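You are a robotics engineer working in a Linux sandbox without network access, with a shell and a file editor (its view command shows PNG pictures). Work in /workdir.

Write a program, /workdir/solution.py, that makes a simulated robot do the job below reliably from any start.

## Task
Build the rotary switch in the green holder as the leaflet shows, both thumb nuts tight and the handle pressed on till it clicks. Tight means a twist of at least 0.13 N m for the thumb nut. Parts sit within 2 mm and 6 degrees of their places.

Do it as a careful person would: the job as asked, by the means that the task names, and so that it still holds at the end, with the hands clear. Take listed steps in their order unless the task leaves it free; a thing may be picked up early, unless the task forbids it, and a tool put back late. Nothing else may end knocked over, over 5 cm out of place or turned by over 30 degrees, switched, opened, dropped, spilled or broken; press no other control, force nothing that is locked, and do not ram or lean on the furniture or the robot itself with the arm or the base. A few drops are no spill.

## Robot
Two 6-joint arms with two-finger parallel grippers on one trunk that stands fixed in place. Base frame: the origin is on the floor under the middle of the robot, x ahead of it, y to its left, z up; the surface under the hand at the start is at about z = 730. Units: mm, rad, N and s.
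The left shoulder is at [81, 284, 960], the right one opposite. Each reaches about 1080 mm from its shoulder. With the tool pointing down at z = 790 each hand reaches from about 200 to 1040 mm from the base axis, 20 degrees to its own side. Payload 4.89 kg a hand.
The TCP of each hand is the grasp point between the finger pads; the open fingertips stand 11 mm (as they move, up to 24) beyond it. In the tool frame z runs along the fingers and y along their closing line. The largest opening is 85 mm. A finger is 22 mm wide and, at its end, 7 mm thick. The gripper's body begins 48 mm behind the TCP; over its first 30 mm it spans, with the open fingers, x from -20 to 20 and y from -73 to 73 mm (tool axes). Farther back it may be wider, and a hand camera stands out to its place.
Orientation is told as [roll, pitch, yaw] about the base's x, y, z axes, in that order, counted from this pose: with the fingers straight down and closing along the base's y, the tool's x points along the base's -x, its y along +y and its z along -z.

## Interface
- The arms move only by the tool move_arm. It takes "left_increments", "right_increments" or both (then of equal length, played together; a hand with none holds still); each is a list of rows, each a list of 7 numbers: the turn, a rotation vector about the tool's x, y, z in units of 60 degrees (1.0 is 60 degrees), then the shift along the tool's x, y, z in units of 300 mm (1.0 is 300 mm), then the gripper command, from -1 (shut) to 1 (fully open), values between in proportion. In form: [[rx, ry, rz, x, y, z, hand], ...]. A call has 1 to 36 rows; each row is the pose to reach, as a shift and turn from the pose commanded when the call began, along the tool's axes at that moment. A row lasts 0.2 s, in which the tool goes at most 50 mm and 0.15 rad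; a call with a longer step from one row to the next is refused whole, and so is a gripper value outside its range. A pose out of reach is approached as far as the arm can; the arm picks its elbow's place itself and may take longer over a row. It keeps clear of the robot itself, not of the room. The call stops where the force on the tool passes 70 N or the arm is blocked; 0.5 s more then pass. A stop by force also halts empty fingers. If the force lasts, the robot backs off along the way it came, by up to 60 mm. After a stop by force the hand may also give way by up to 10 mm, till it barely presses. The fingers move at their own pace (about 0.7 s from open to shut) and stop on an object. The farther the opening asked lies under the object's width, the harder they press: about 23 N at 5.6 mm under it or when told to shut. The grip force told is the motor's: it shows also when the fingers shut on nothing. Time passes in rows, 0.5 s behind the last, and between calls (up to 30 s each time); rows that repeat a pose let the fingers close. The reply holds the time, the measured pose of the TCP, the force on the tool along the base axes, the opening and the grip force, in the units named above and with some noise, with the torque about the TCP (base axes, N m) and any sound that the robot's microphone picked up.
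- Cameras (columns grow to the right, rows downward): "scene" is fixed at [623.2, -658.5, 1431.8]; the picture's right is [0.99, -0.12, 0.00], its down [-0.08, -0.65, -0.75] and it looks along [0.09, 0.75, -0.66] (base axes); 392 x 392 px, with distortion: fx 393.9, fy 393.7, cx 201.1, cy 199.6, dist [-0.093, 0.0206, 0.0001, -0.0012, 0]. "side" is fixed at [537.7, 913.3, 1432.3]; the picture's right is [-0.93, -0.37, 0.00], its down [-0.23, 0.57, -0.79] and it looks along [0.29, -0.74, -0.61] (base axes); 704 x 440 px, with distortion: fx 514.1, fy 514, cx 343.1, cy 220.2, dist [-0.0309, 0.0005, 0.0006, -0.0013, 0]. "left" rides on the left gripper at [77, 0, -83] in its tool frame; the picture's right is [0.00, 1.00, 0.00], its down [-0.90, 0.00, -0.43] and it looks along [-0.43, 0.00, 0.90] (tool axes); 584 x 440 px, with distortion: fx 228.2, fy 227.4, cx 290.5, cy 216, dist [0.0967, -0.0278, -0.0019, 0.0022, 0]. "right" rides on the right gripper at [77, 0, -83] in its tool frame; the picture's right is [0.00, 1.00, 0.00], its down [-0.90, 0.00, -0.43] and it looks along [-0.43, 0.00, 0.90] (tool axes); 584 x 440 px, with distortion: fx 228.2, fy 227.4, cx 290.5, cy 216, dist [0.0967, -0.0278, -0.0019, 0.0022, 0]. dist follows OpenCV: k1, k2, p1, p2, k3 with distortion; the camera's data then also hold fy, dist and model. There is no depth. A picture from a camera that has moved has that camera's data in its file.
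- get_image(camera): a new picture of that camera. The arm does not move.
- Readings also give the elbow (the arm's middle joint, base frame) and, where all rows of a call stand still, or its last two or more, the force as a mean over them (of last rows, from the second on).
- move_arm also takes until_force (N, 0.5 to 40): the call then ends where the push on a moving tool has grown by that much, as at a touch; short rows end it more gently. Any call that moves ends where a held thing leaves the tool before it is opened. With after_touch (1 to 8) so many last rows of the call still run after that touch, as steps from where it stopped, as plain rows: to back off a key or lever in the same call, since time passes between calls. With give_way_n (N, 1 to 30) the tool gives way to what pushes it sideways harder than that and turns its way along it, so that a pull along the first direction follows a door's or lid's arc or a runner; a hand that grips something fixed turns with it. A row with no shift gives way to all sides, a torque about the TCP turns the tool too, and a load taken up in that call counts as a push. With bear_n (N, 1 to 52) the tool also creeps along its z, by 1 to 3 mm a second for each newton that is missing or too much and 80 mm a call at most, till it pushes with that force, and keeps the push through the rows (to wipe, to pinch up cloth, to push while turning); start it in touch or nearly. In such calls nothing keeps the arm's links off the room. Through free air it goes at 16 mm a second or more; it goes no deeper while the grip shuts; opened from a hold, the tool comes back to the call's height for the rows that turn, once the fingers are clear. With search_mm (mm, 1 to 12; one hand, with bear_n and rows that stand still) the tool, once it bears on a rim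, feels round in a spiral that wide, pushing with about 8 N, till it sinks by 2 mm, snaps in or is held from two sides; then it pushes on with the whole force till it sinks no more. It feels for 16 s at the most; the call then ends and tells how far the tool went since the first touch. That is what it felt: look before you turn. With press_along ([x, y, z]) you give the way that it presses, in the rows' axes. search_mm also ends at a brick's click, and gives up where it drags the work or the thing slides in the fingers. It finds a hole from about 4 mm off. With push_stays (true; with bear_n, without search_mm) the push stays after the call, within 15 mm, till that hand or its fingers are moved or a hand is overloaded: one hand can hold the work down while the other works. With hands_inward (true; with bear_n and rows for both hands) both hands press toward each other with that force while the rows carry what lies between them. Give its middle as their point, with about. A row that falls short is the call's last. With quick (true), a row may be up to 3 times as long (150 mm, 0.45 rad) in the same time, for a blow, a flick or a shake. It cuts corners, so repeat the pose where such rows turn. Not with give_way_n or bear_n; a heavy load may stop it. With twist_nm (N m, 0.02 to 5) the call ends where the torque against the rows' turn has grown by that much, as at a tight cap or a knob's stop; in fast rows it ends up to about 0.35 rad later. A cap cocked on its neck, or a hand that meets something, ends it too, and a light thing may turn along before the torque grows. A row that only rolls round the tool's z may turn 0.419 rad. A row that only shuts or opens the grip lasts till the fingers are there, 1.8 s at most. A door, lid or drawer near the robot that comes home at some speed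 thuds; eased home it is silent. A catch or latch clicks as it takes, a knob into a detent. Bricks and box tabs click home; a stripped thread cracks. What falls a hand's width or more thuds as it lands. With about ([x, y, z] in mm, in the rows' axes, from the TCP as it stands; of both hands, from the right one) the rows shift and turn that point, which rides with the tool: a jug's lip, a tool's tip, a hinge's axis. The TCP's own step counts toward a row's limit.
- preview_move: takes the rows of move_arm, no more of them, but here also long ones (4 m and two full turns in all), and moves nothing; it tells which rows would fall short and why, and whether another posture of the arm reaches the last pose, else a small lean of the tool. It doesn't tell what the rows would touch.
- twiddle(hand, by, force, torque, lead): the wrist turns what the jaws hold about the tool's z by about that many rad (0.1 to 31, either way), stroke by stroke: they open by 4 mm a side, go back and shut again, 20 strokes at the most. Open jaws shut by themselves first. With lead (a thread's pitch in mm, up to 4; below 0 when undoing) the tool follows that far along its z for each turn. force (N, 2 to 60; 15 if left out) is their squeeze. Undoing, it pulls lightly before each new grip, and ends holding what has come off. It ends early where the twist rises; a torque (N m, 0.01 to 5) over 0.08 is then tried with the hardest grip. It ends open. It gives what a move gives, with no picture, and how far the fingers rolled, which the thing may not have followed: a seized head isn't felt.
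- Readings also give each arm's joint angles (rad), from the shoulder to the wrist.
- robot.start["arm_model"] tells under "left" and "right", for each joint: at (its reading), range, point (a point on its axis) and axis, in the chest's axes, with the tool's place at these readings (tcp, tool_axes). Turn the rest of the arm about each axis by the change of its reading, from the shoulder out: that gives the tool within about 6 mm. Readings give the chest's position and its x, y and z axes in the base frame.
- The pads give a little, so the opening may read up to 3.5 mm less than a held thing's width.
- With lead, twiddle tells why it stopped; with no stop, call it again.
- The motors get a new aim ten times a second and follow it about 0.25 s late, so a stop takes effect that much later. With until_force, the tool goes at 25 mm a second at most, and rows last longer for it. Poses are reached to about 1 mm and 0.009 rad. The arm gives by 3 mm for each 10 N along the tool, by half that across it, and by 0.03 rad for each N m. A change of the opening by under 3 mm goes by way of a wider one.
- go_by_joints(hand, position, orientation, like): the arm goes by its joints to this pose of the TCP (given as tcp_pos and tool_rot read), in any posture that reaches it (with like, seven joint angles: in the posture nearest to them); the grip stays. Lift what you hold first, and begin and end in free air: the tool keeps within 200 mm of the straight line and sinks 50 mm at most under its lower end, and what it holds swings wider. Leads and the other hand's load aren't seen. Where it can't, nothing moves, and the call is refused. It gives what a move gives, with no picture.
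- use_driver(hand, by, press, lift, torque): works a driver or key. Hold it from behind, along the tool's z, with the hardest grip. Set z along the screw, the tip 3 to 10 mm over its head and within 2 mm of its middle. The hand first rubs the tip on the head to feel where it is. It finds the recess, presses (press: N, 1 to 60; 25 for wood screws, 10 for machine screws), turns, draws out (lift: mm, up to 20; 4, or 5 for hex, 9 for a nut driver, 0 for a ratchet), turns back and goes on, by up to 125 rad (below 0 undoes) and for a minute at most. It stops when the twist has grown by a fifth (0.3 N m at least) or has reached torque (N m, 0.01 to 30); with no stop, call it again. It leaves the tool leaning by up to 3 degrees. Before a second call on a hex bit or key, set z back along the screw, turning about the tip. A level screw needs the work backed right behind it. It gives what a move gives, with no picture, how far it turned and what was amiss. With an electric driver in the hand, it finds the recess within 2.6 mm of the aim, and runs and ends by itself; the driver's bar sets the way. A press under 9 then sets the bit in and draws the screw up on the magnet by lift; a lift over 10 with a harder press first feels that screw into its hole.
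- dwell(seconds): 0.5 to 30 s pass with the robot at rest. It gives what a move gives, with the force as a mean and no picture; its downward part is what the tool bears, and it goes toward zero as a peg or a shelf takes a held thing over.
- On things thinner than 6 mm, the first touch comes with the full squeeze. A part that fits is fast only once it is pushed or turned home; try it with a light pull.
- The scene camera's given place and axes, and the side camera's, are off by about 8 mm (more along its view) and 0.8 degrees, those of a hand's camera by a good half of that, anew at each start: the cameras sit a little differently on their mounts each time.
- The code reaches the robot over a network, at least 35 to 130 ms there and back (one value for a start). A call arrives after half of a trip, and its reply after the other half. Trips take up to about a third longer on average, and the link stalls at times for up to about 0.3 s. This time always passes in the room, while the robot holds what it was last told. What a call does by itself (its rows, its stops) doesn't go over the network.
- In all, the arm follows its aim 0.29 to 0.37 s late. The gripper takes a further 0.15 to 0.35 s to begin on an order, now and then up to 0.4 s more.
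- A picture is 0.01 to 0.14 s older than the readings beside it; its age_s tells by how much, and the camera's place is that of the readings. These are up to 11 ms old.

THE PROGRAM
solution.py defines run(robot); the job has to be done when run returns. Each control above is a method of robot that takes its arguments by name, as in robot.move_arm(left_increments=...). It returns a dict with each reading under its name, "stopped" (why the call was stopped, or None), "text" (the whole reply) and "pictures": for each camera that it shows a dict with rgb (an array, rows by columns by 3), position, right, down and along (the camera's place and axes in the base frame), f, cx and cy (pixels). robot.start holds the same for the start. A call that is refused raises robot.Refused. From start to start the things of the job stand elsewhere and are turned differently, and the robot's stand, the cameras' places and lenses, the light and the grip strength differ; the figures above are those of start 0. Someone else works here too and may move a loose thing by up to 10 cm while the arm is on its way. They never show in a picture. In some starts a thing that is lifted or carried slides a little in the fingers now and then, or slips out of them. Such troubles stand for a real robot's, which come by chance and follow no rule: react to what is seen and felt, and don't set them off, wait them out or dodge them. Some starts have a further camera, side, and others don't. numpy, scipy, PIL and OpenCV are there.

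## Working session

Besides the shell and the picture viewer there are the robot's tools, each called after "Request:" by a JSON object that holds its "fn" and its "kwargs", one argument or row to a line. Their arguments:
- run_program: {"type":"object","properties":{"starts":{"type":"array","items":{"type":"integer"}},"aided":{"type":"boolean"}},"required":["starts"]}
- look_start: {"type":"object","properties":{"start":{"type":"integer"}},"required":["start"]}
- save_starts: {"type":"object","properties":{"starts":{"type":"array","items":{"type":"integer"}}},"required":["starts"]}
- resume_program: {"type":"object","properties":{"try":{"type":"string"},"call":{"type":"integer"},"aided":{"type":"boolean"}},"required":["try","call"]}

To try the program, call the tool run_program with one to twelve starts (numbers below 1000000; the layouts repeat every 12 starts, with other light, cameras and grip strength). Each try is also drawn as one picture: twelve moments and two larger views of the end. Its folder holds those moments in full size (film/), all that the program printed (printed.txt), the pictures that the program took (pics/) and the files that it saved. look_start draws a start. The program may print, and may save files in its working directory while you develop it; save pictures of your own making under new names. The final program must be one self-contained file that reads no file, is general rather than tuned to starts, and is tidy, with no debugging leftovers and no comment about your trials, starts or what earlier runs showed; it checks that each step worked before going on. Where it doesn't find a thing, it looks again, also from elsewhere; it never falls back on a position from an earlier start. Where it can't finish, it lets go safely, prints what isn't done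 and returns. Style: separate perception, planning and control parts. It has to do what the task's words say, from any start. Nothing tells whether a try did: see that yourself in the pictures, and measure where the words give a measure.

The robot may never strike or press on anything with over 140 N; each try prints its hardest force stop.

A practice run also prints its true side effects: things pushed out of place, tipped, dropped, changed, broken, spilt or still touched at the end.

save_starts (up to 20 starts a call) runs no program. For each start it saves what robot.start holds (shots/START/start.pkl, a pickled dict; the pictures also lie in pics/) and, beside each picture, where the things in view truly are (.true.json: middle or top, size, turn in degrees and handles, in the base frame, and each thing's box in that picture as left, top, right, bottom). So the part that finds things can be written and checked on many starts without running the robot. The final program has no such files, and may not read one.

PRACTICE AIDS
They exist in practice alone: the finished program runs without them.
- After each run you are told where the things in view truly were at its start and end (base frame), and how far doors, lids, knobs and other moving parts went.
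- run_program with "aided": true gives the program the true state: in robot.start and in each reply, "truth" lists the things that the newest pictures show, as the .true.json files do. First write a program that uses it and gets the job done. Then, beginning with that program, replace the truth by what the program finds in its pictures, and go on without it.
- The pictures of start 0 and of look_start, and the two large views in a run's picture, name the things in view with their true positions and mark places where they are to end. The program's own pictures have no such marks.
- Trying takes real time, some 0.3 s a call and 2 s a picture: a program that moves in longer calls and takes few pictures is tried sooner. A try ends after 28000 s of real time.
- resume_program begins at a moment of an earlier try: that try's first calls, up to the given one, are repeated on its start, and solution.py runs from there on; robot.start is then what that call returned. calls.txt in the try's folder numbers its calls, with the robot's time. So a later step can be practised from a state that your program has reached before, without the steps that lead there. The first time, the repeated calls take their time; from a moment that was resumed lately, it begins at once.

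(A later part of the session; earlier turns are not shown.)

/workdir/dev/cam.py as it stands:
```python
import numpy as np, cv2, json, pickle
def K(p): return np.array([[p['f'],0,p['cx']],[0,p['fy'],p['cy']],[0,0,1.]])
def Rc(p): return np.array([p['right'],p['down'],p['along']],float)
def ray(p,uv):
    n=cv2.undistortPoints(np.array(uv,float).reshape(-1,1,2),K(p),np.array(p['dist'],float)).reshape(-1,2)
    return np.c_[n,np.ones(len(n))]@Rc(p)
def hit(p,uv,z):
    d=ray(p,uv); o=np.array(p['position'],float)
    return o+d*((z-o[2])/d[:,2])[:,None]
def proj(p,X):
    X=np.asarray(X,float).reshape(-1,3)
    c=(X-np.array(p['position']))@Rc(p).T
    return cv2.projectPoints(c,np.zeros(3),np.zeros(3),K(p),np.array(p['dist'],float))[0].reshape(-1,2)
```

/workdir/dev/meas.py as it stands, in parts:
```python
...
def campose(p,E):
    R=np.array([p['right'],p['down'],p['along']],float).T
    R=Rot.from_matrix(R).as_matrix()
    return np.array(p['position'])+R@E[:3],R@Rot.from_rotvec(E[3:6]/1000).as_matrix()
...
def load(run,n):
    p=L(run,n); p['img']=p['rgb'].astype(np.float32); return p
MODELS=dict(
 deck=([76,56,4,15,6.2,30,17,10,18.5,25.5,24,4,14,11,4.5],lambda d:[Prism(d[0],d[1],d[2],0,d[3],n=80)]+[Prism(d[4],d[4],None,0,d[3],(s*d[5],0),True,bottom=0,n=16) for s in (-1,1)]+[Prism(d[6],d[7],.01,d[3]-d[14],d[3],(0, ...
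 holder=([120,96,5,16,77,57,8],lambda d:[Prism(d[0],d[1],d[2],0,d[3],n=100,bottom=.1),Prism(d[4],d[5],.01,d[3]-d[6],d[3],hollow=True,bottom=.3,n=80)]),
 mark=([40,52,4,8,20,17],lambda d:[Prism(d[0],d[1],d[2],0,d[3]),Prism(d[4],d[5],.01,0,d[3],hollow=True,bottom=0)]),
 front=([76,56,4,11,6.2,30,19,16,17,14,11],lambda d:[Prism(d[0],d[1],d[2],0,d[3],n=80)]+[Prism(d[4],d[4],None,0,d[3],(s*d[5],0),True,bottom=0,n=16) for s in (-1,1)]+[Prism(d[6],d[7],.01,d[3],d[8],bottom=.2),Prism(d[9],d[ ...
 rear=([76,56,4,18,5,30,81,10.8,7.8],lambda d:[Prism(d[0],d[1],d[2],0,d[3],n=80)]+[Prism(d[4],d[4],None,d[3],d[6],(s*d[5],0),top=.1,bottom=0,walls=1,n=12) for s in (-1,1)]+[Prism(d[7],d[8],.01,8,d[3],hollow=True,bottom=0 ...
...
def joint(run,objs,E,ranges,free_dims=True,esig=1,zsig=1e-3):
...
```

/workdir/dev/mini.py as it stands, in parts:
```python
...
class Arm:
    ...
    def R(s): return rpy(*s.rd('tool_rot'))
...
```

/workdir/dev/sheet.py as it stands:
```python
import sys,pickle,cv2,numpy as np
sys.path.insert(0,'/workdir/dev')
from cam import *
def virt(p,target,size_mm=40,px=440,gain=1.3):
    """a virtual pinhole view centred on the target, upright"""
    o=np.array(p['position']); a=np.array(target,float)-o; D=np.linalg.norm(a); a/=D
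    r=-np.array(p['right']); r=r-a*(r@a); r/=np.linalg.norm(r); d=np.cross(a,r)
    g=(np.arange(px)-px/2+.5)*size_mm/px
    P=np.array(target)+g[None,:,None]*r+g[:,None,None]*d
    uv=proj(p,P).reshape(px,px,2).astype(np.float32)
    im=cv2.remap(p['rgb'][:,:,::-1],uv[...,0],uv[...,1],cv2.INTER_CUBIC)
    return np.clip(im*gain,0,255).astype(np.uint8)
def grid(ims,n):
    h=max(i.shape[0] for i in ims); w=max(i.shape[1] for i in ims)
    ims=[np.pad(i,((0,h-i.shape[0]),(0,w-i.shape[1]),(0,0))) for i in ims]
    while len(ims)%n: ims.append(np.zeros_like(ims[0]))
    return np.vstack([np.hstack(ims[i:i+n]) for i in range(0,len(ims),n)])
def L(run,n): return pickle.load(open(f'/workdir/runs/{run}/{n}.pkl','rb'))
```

View /workdir/tmp/a.png

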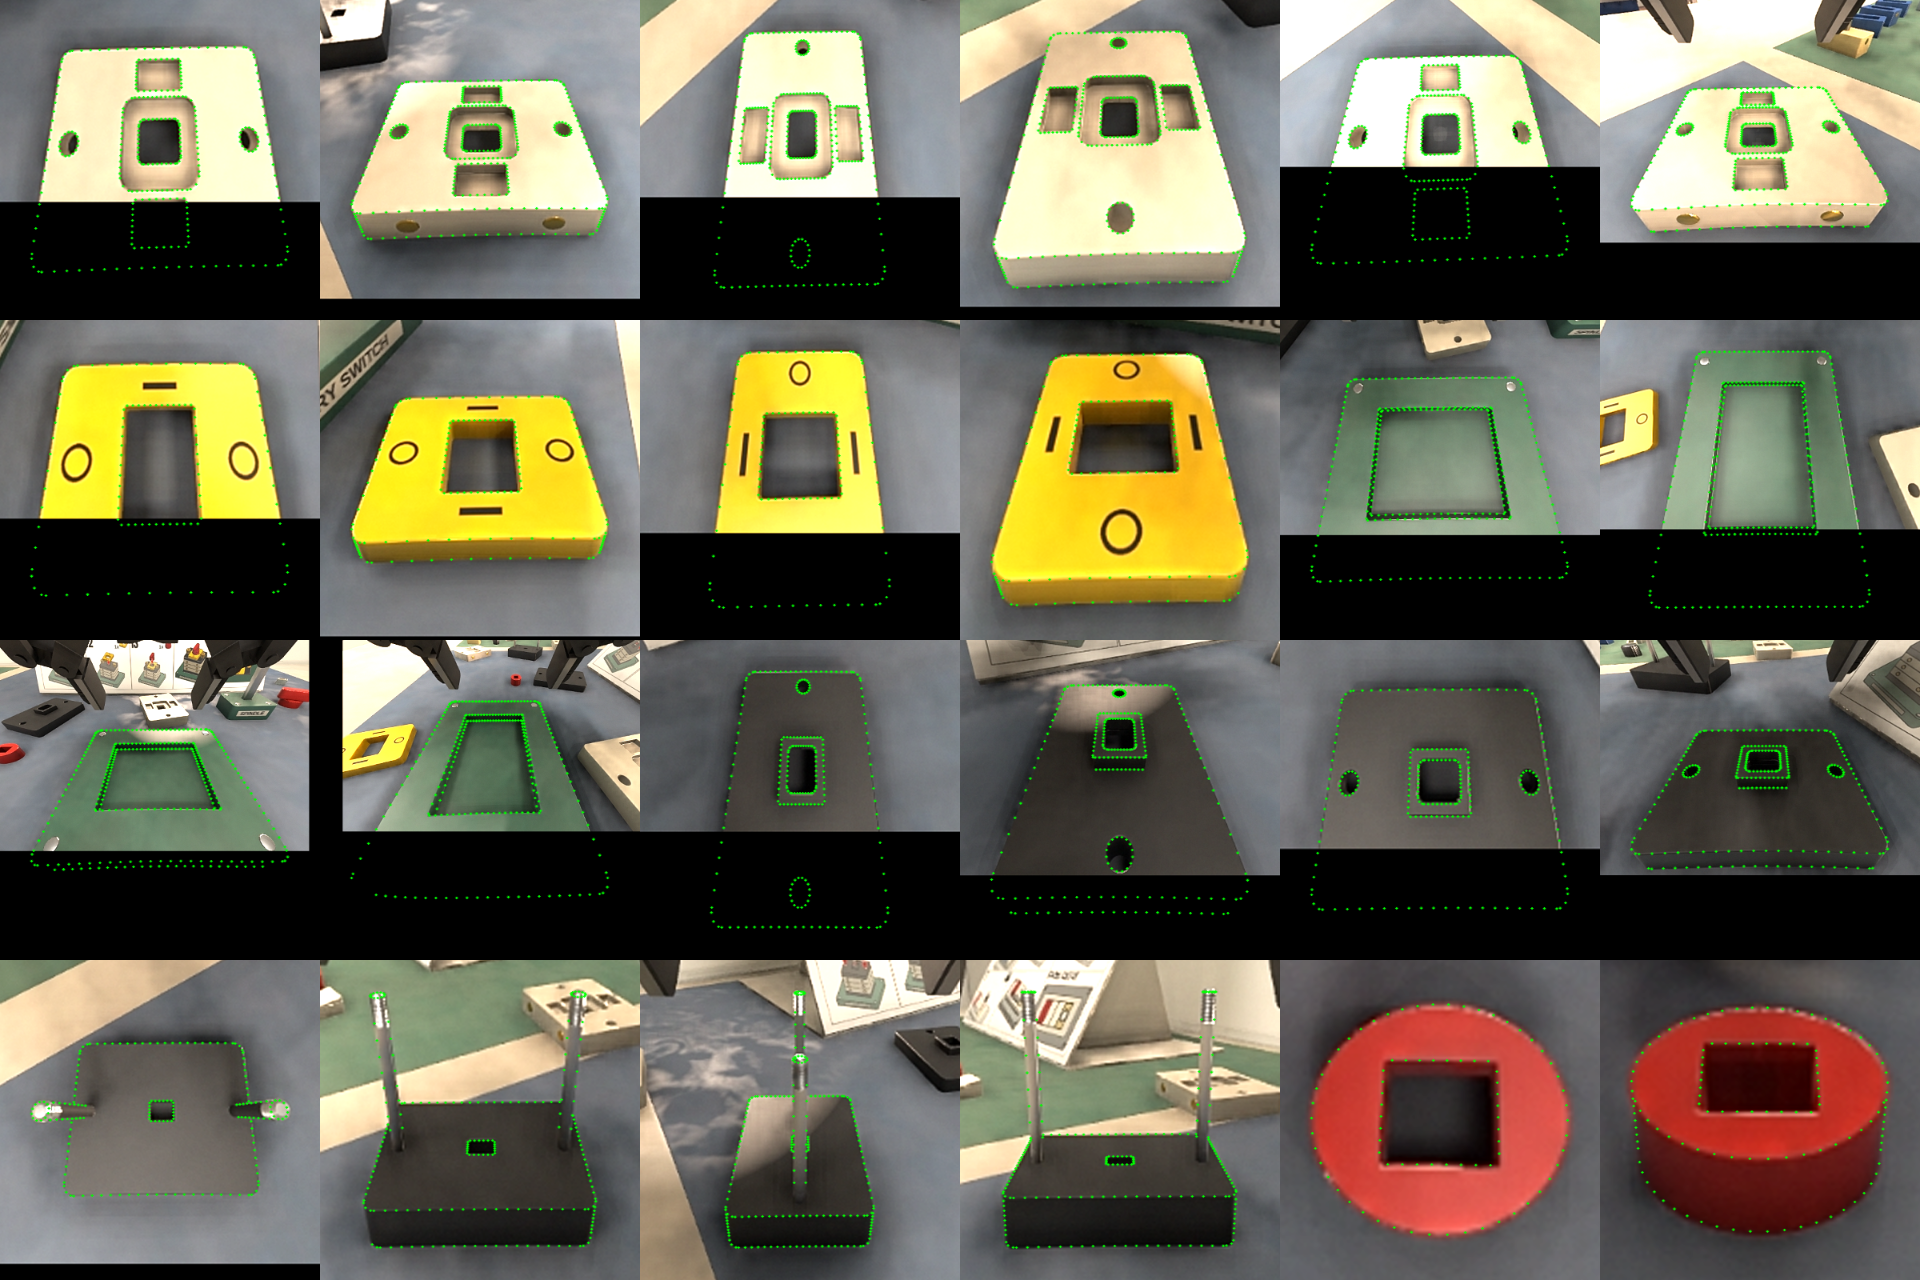

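```bash
cd /workdir/dev; cat > m2.py <<'EOF'
from meas import *
r='005_start2'
objs=dict(bridge=([384,-251,729.7,59],[0,1,2,3]),ycam=([583,-354,729.7,126],[0,1,2,3]),bcam=([537,-190,729.7,43],[0,1,2,3]))
E,ims=joint(r,objs,np.array([7.,-2,-1,0,0,0]),(12,10,8,5,3),False)
E,ims=joint(r,objs,E,(5,3,3,2,2,1.5,1.5))
for n,z in (('nut',742),('handle',755)):
    for k in (0,1,2): 
        p=load(r,f'{n}_{k}'); im=p['img']; o,R=campose(p,E)
        m=((im[...,0]>im[...,2]*2.2+10)).astype(np.uint8); c,l,st,ce=cv2.connectedComponentsWithStats(m); j=st[1:,4].argmax()+1
        from cam import hit
        q=dict(p,position=o,right=R[:,0],down=R[:,1],along=R[:,2]); print(n,hit(q,ce[j],z-5))
import pickle; pickle.dump((E,objs),open('/workdir/tmp/m2.pkl','wb'))
cv2.imwrite('/workdir/tmp/a.png',grid([cv2.resize(i,(320,320)) for i in ims],6))
EOF
time python3 m2.py
```

```text
median |r| per view [0.8  0.5  0.3  0.71 1.35 1.25 0.56 0.59 0.49 0.78 0.58 0.28]
E [  7.65  -3.5   -4.26 -35.75  -4.85  -1.57] +- [0.3  0.12 0.13 1.7  3.9  0.6 ]
bridge [ 384.63 -250.67  729.7    55.97] [16.  9.  1. 11. 14.  5.]
ycam [ 584.2  -354.81  729.7   128.22] [19.  22.  11.  10.8  7.8]
bcam [ 536.5  -191.22  729.7    39.82] [22.  20.  11.  10.8  7.8]
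median |r| per view [0.3  0.19 0.16 0.98 0.96 0.47 0.2  0.23 0.41 0.71 0.29 0.29]
E [  7.28  -2.78  -3.9  -27.47  -1.73  -1.54] +- [0.35 0.32 0.35 3.34 4.6  0.7 ]
bridge [ 384.65 -250.8   729.7    57.04] [15.87  8.74  1.27 11.55 14.15  5.02]
ycam [ 584.08 -354.66  729.7   127.26] [18.73 21.52 11.37  9.9   6.45]
bcam [ 536.5  -191.37  729.7    38.7 ] [21.89 19.95 11.07 10.49  7.48]
nut [[ 662.46 -321.92  737.  ]]
nut [[ 662.4  -321.66  737.  ]]
nut [[ 595.33 -353.07  737.  ]]
handle [[ 781.57 -153.99  750.  ]]
handle [[ 770.62 -150.71  750.  ]]
handle [[ 788.54 -158.91  750.  ]]
real	0m14.133s
user	0m13.316s
sys	0m0.546s
```

```bash
cd /workdir/dev; cat > m2.py <<'EOF'
from meas import *
r='005_start2'
objs=dict(bridge=([384,-251,729.7,59],[0,1,2,3]),ycam=([583,-354,729.7,126],[0,1,2,3]),bcam=([537,-190,729.7,43],[0,1,2,3]))
E,ims=joint(r,objs,np.array([-7.5,-1,0,0,0,0]),(12,10,8,5,3),False)
objs.update(nut=([661,-330,729.7,0],[0,1,2,3]),handle=([768,-160,729.7,66],[0,1,2,3,4,5]),stand=([755,-80,729.7,90],[0,1,2],'spindle'))
E,ims=joint(r,objs,E,(10,8,5),False)
E,ims=joint(r,objs,E,(8,5,3,3,2,2,1.5,1.5))
cv2.imwrite('/workdir/tmp/a.png',grid([cv2.resize(i,(280,280)) for i in ims],7))
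EOF
time python3 m2.py
```

```text
median |r| per view [0.65 0.63 0.69 0.91 0.23 0.36 0.23 0.2  0.13 0.37 0.43 0.5 ]
E [-7.58 -1.62 -2.02 -4.08 13.66 -0.39] +- [0.18 0.04 0.05 0.63 2.36 0.36]
bridge [ 385.11 -250.27  729.7    59.85] [16.  9.  1. 11. 14.  5.]
ycam [ 584.02 -353.66  729.7   126.41] [19.  22.  11.  10.8  7.8]
bcam [ 538.39 -189.69  729.7    42.78] [22.  20.  11.  10.8  7.8]
median |r| per view [0.96 0.92 1.08 0.86 0.31 0.34 0.17 0.19 0.19 0.33 0.43 0.46 1.96 2.59 2.21 1.31 0.78 0.46 0.27 2.9  0.52 1.65 1.22 1.31 1.14]
E [-7.32 -1.32 -1.84  0.19 10.8  -1.02] +- [0.05 0.02 0.03 0.33 0.64 0.27]
bridge [ 385.09 -250.27  729.7    59.61] [16.  9.  1. 11. 14.  5.]
ycam [ 584.01 -353.64  729.7   126.34] [19.  22.  11.  10.8  7.8]
bcam [ 538.38 -189.68  729.7    42.65] [22.  20.  11.  10.8  7.8]
nut [ 661.19 -329.82  729.7     0.63] [18. 12.  5.]
handle [ 765.51 -159.6   729.7    63.41] [36. 12.  4. 26. 10. 24.]
stand [756.31 -79.85 729.7   93.99] [44. 44.  4. 20. 10.  7. 92.]
median |r| per view [0.39 0.29 0.51 0.45 0.09 0.47 0.18 0.15 0.2  0.19 0.28 0.21 0.88 0.62 0.55 0.37 0.19 0.32 0.27 0.35 0.1  0.64 0.16 0.35 0.15]
E [-7.6  -1.48 -0.83  4.23 18.87 -5.38] +- [0.05 0.07 0.09 0.45 0.69 0.32]
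bridge [ 384.9  -250.39  729.7    59.63] [14.89  8.67 -0.37 10.67 13.48  4.55]
ycam [ 583.96 -353.6   729.7   126.64] [18.81 21.8  10.77 10.62  7.62]
bcam [ 538.42 -189.59  729.7    43.33] [21.7  19.93 10.85 10.49  7.6 ]
nut [ 662.07 -330.02  729.7     0.33] [16.33 10.28  5.17]
handle [ 765.51 -159.64  729.7    64.  ] [35.54 12.13  4.49 25.24 10.89 20.92]
stand [756.34 -79.49 729.7   90.73] [44.81 44.8   6.59 22.23  8.62  6.41 92.55]
real	0m51.445s
user	0m46.541s
sys	0m0.894s
```

View /workdir/tmp/a.png

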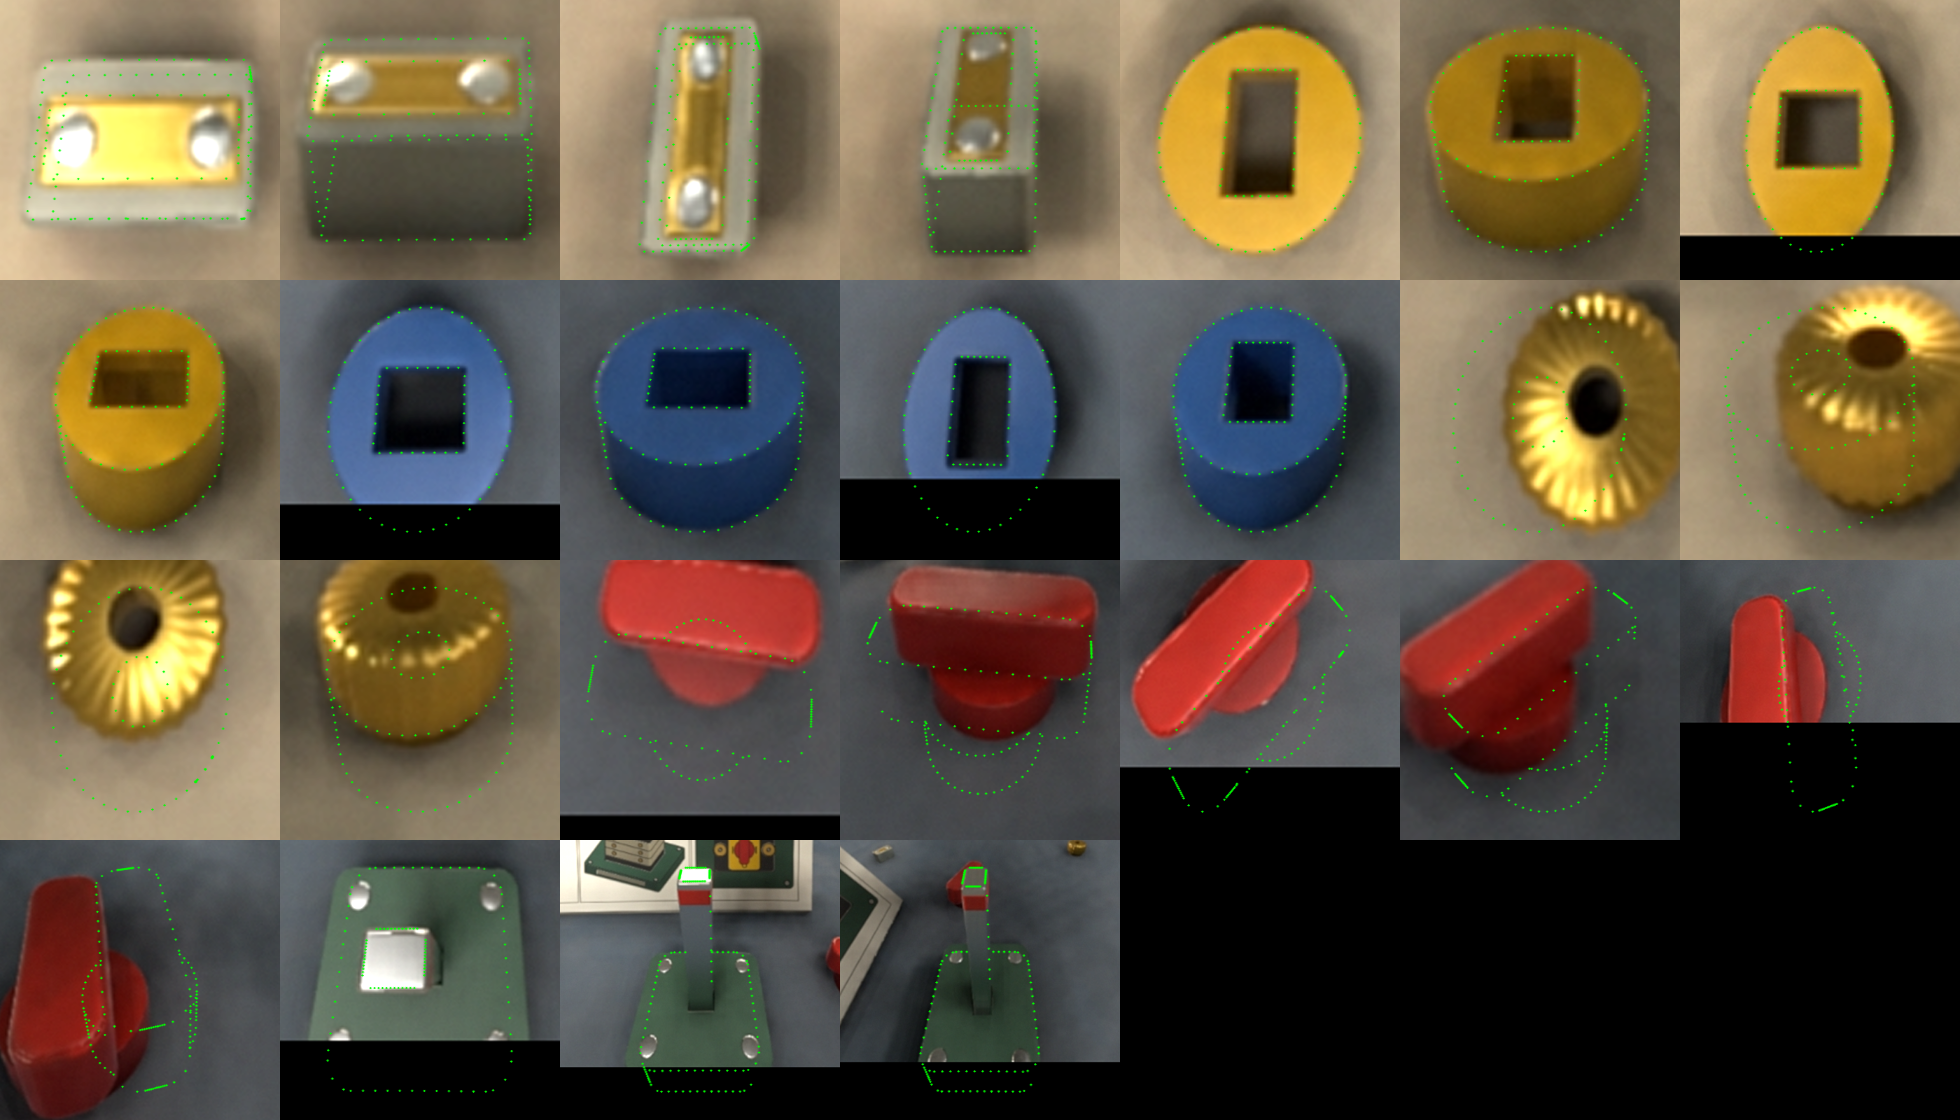

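```bash
cd /workdir/dev; cat > m2.py <<'EOF'
from meas import *
r='005_start2'
MODELS['stand']=([44,50,5,22,10,7,92],MODELS['stand'][1])
MODELS['stand']=([50,44,5,22,10,7,92],MODELS['stand'][1])
MODELS['bridge']=([16,9,1,10.5,14,5],MODELS['bridge'][1])
MODELS['nut']=([18,11,5],MODELS['nut'][1])
MODELS['handle']=([38,13,4,28,12,23],MODELS['handle'][1])
objs=dict(ycam=([584,-353.6,729.7,126.4],[0,1,2,3]),bcam=([538.4,-189.7,729.7,43],[0,1,2,3]))
E,ims=joint(r,objs,np.array([-7.3,-1.3,-1.8,0,8,0]),(3,2,1.5),False)
objs=dict(bridge=([384.8,-250.7,729.7,59],[0,1,2,3]),nut=([662,-334.7,729.7,0],[0,1,2,3]),handle=([775,-162,729.7,66],[0,1,2,3,4,5]),stand=([756.2,-79.4,729.7,90],[0,1,2],'spindle'))
E,ims=joint(r,objs,E,(8,6,5,3,3,2,2,1.5,1.5),esig=1e-3)
cv2.imwrite('/workdir/tmp/a.png',grid([cv2.resize(i,(300,300)) for i in ims],6))
EOF
time python3 m2.py
```

```text
median |r| per view [0.15 0.46 0.28 0.2  0.15 0.36 0.36 0.43]
E [-7.99 -1.73 -1.91 -4.89 20.29 -2.05] +- [0.24 0.06 0.07 0.8  3.23 0.49]
ycam [ 583.99 -353.67  729.7   126.4 ] [19.  22.  11.  10.8  7.8]
bcam [ 538.39 -189.68  729.7    43.17] [22.  20.  11.  10.8  7.8]
median |r| per view [0.62 0.25 0.23 0.61 0.22 0.55 0.34 0.64 1.09 0.21 0.44 0.61 0.16 0.3  0.47 0.67 0.14]
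E [-7.98 -1.73 -1.91 -4.89 20.29 -2.05] +- [0.   0.   0.   0.01 0.01 0.01]
bridge [ 384.93 -250.46  729.7    59.81] [14.81  8.6  -0.49 11.08 13.51  4.83]
nut [ 662.83 -335.41  729.7    -2.82] [17.36 12.44  5.19]
handle [ 776.18 -165.51  729.7    63.83] [37.16 12.05  4.07 24.66  9.51 26.09]
stand [756.21 -79.54 729.7   90.7 ] [54.44 44.72 17.19 23.69  8.71  6.44 92.84]
real	0m19.177s
user	0m18.809s
sys	0m1.466s
```

View /workdir/tmp/a.png

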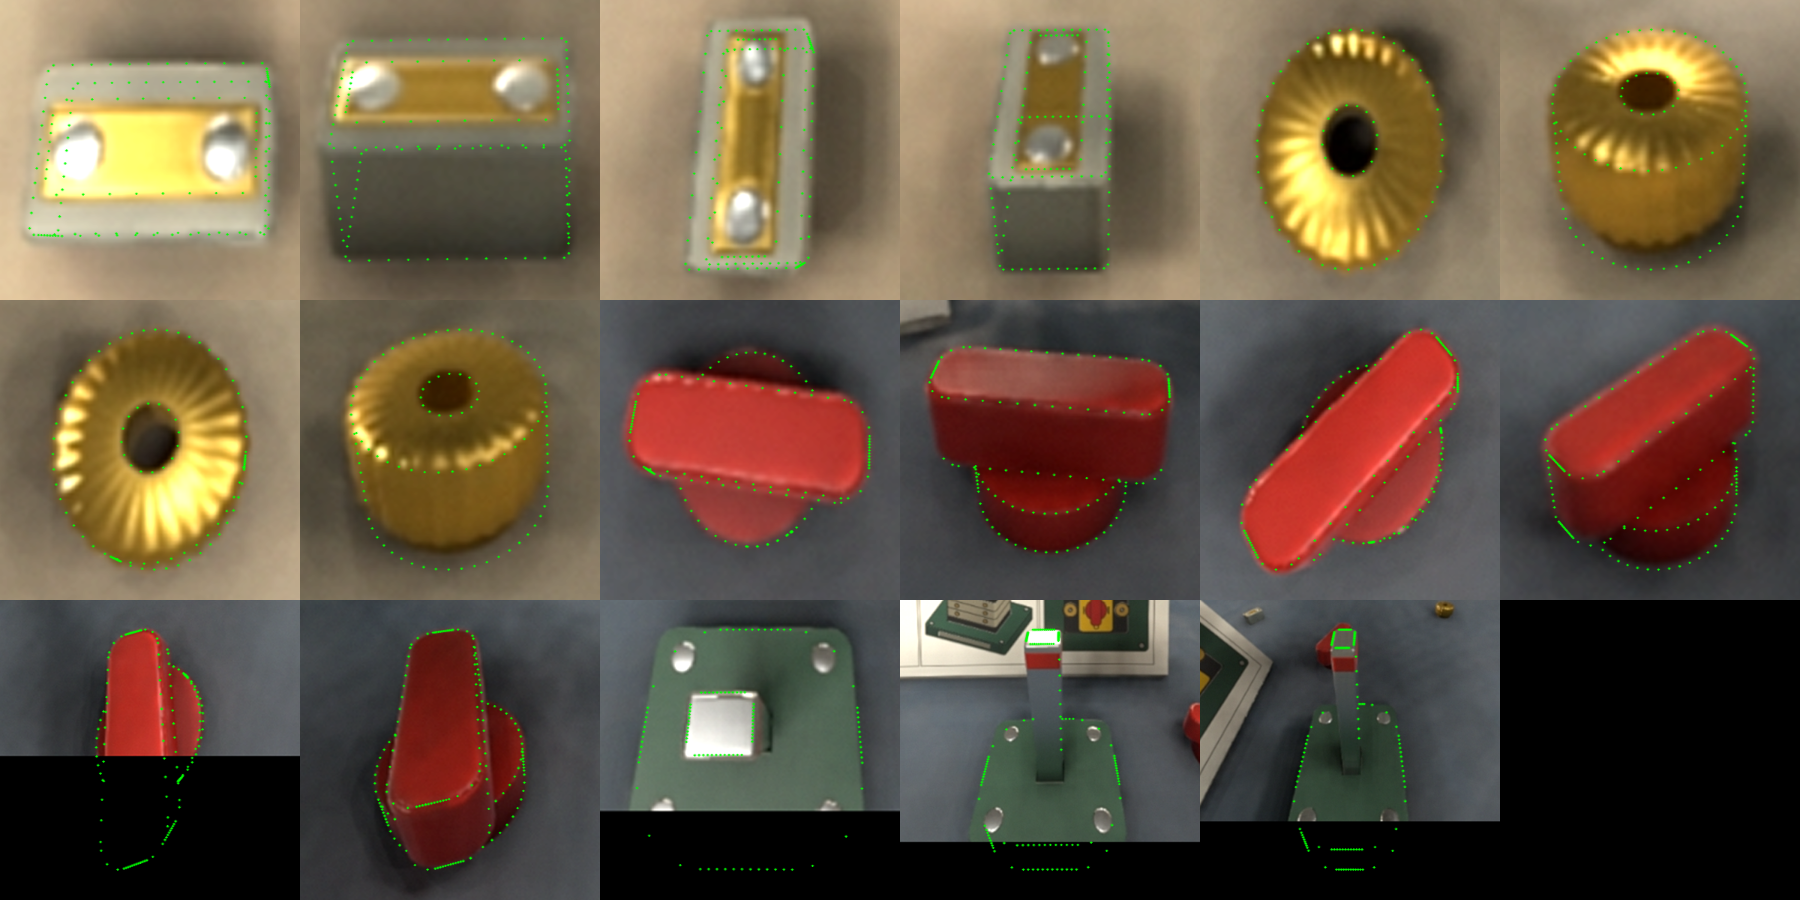

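```bash
cd /workdir/dev; cat > truth.py <<'EOF'
import json,glob,numpy as np
def truth(i):
    T={}
    for f in glob.glob(f'/workdir/shots/{i%12}/pics/*.true.json'):
        for t in json.load(open(f))['things']: T[(t['name'],tuple(t['centre']))]=t
    return [T[k] for k in sorted(T)]
def holder_of(i):
    s=[t for t in truth(i) if t['name']=='flat spindle'][0]['centre']
    return np.array([s[0]-115,s[1]+135])
EOF
python3 -c "
from sheet import *; from truth import *
ims=[]
for i in range(12):
    s=pickle.load(open(f'/workdir/shots/{i}/start.pkl','rb')); h=holder_of(i)
    a,b=np.meshgrid(np.arange(230,-230,-1.),np.arange(310,-10,-1.))
    P=np.stack([h[0]+195+b*.5,h[1]-5+a,730+b*.866],-1); best=None
    for c in ('side','scene'):
        p=s['pictures'][c]; uv=proj(p,P).reshape(a.shape+(2,)).astype(np.float32)
        ins=((uv>0).all(-1)&(uv[...,0]<p['rgb'].shape[1])&(uv[...,1]<p['rgb'].shape[0])).mean()
        q=cv2.contourArea(uv[[0,0,-1,-1],[0,-1,-1,0]])*ins**4
        if best is None or q>best[0]: best=(q,cv2.remap(p['rgb'][:,:,::-1],uv[...,0],uv[...,1],cv2.INTER_CUBIC))
    ims.append(best[1])
cv2.imwrite('/workdir/tmp/a.png',grid(ims,4))
"
```

```text
(no output)
```

View /workdir/tmp/a.png

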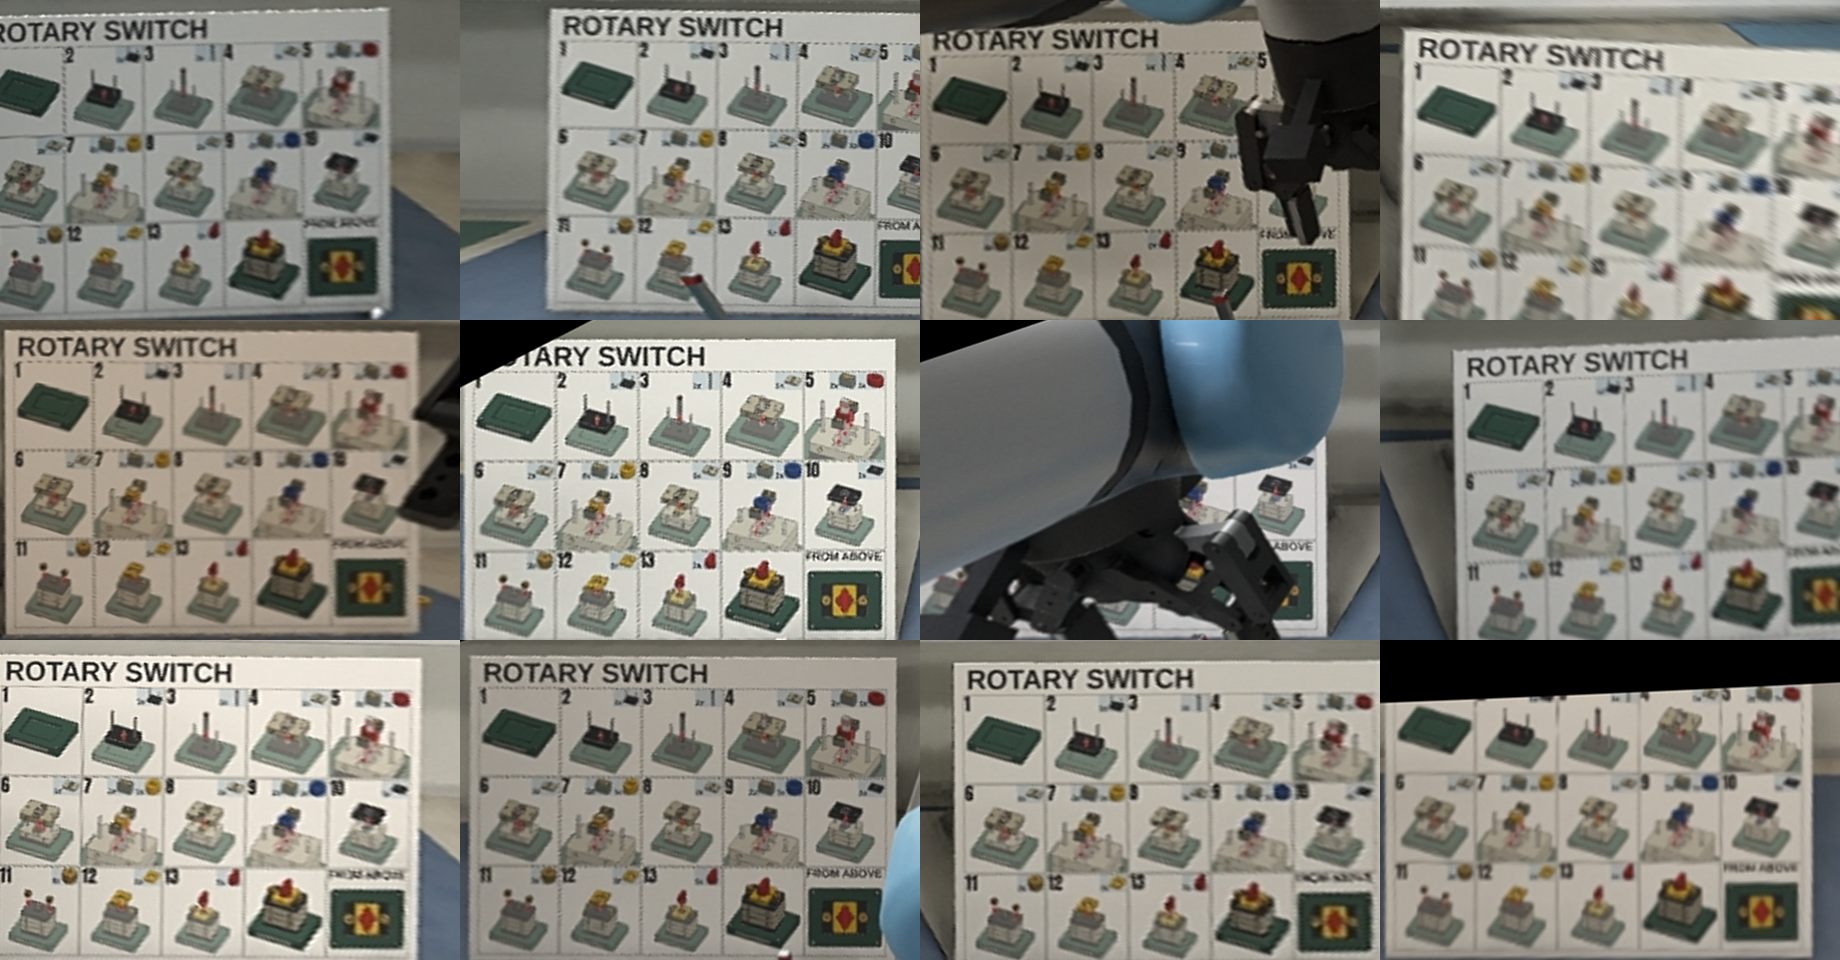

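```bash
cd /workdir; ls; ls dev runs shots | head -80; cat dev/mini.py; cat dev/cam.py; cat dev/sheet.py; cat dev/truth.py
```

```text
dev
pics
runs
shots
solution.py
start0
tmp
dev:
cam.py
e1.py
e2.py
e3.py
e4.py
m1.py
m2.py
meas.py
mini.py
sheet.py
truth.py

runs:
002_start1
003_start1
004_start2
005_start2
006_start2
007_start2

shots:
0
1
10
11
2
3
4
5
6
7
8
9
import numpy as np, cv2, pickle, time, os
from scipy.spatial.transform import Rotation as Rot
R0=np.diag([-1.,1,-1])
def rpy(r,p,y): return Rot.from_euler('xyz',[r,p,y]).as_matrix()@R0
class Arm:
    def __init__(s,robot,side,state):
        s.r=robot; s.side=side; s.st=state; s.g=1.0
    def rd(s,k): return s.st['last'][f'{s.side}_{k}']
    @property
    def p(s): return np.array(s.rd('tcp_pos'),float)
    @property
    def R(s): return rpy(*s.rd('tool_rot'))
    def call(s,rows,**kw):
        o=s.r.move_arm(**{f'{s.side}_increments':[[float(x) for x in r] for r in rows]},**kw)
        s.st['last']=o
        return o
    def rows(s,p,R,step=45,n=None):
        d=s.R.T@(np.array(p,float)-s.p); w=Rot.from_matrix(s.R.T@R).as_rotvec()
        n=n or max(1,int(np.ceil(max(np.linalg.norm(d)/step,np.linalg.norm(w)/0.14))))
        return [list(w*k/n/(np.pi/3))+list(d*k/n/300)+[s.g] for k in range(1,n+1)]
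    def go(s,p,R=None,step=45,hold=1,**kw):
        R=s.R if R is None else R
        rows=s.rows(p,R,step)
        while len(rows)+hold>36:
            s.call(rows[:30]); rows=s.rows(p,R,step)
        return s.call(rows+[rows[-1]]*hold,**kw)
    def grip(s,g,n=1):
        s.g=g
        return s.call([[0]*6+[g]]*n)
    def shot(s,name=None):
        o=s.r.get_image(camera=s.side); s.st['img']=o
        pic=o['pictures'][s.side]
        if name: pickle.dump(dict(pic,tcp=s.p,R=s.R,gap=s.rd('finger_gap')),open(name+'.pkl','wb'))
        return pic
def arms(robot):
    st={'last':robot.start}
    return Arm(robot,'left',st),Arm(robot,'right',st)
import numpy as np, cv2, json, pickle
def K(p): return np.array([[p['f'],0,p['cx']],[0,p['fy'],p['cy']],[0,0,1.]])
def Rc(p): return np.array([p['right'],p['down'],p['along']],float)
def ray(p,uv):
    n=cv2.undistortPoints(np.array(uv,float).reshape(-1,1,2),K(p),np.array(p['dist'],float)).reshape(-1,2)
    return np.c_[n,np.ones(len(n))]@Rc(p)
def hit(p,uv,z):
    d=ray(p,uv); o=np.array(p['position'],float)
    return o+d*((z-o[2])/d[:,2])[:,None]
def proj(p,X):
    X=np.asarray(X,float).reshape(-1,3)
    c=(X-np.array(p['position']))@Rc(p).T
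    return cv2.projectPoints(c,np.zeros(3),np.zeros(3),K(p),np.array(p['dist'],float))[0].reshape(-1,2)
import sys,pickle,cv2,numpy as np
sys.path.insert(0,'/workdir/dev')
from cam import *
def virt(p,target,size_mm=40,px=440,gain=1.3):
    """a virtual pinhole view centred on the target, upright"""
    o=np.array(p['position']); a=np.array(target,float)-o; D=np.linalg.norm(a); a/=D
    r=-np.array(p['right']); r=r-a*(r@a); r/=np.linalg.norm(r); d=np.cross(a,r)
    g=(np.arange(px)-px/2+.5)*size_mm/px
    P=np.array(target)+g[None,:,None]*r+g[:,None,None]*d
    uv=proj(p,P).reshape(px,px,2).astype(np.float32)
    im=cv2.remap(p['rgb'][:,:,::-1],uv[...,0],uv[...,1],cv2.INTER_CUBIC)
    return np.clip(im*gain,0,255).astype(np.uint8)
def grid(ims,n):
    h=max(i.shape[0] for i in ims); w=max(i.shape[1] for i in ims)
    ims=[np.pad(i,((0,h-i.shape[0]),(0,w-i.shape[1]),(0,0))) for i in ims]
    while len(ims)%n: ims.append(np.zeros_like(ims[0]))
    return np.vstack([np.hstack(ims[i:i+n]) for i in range(0,len(ims),n)])
def L(run,n): return pickle.load(open(f'/workdir/runs/{run}/{n}.pkl','rb'))
import json,glob,numpy as np
def truth(i):
    T={}
    for f in glob.glob(f'/workdir/shots/{i%12}/pics/*.true.json'):
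        for t in json.load(open(f))['things']: T[(t['name'],tuple(t['centre']))]=t
    return [T[k] for k in sorted(T)]
def holder_of(i):
    s=[t for t in truth(i) if t['name']=='flat spindle'][0]['centre']
    return np.array([s[0]-115,s[1]+135])
```

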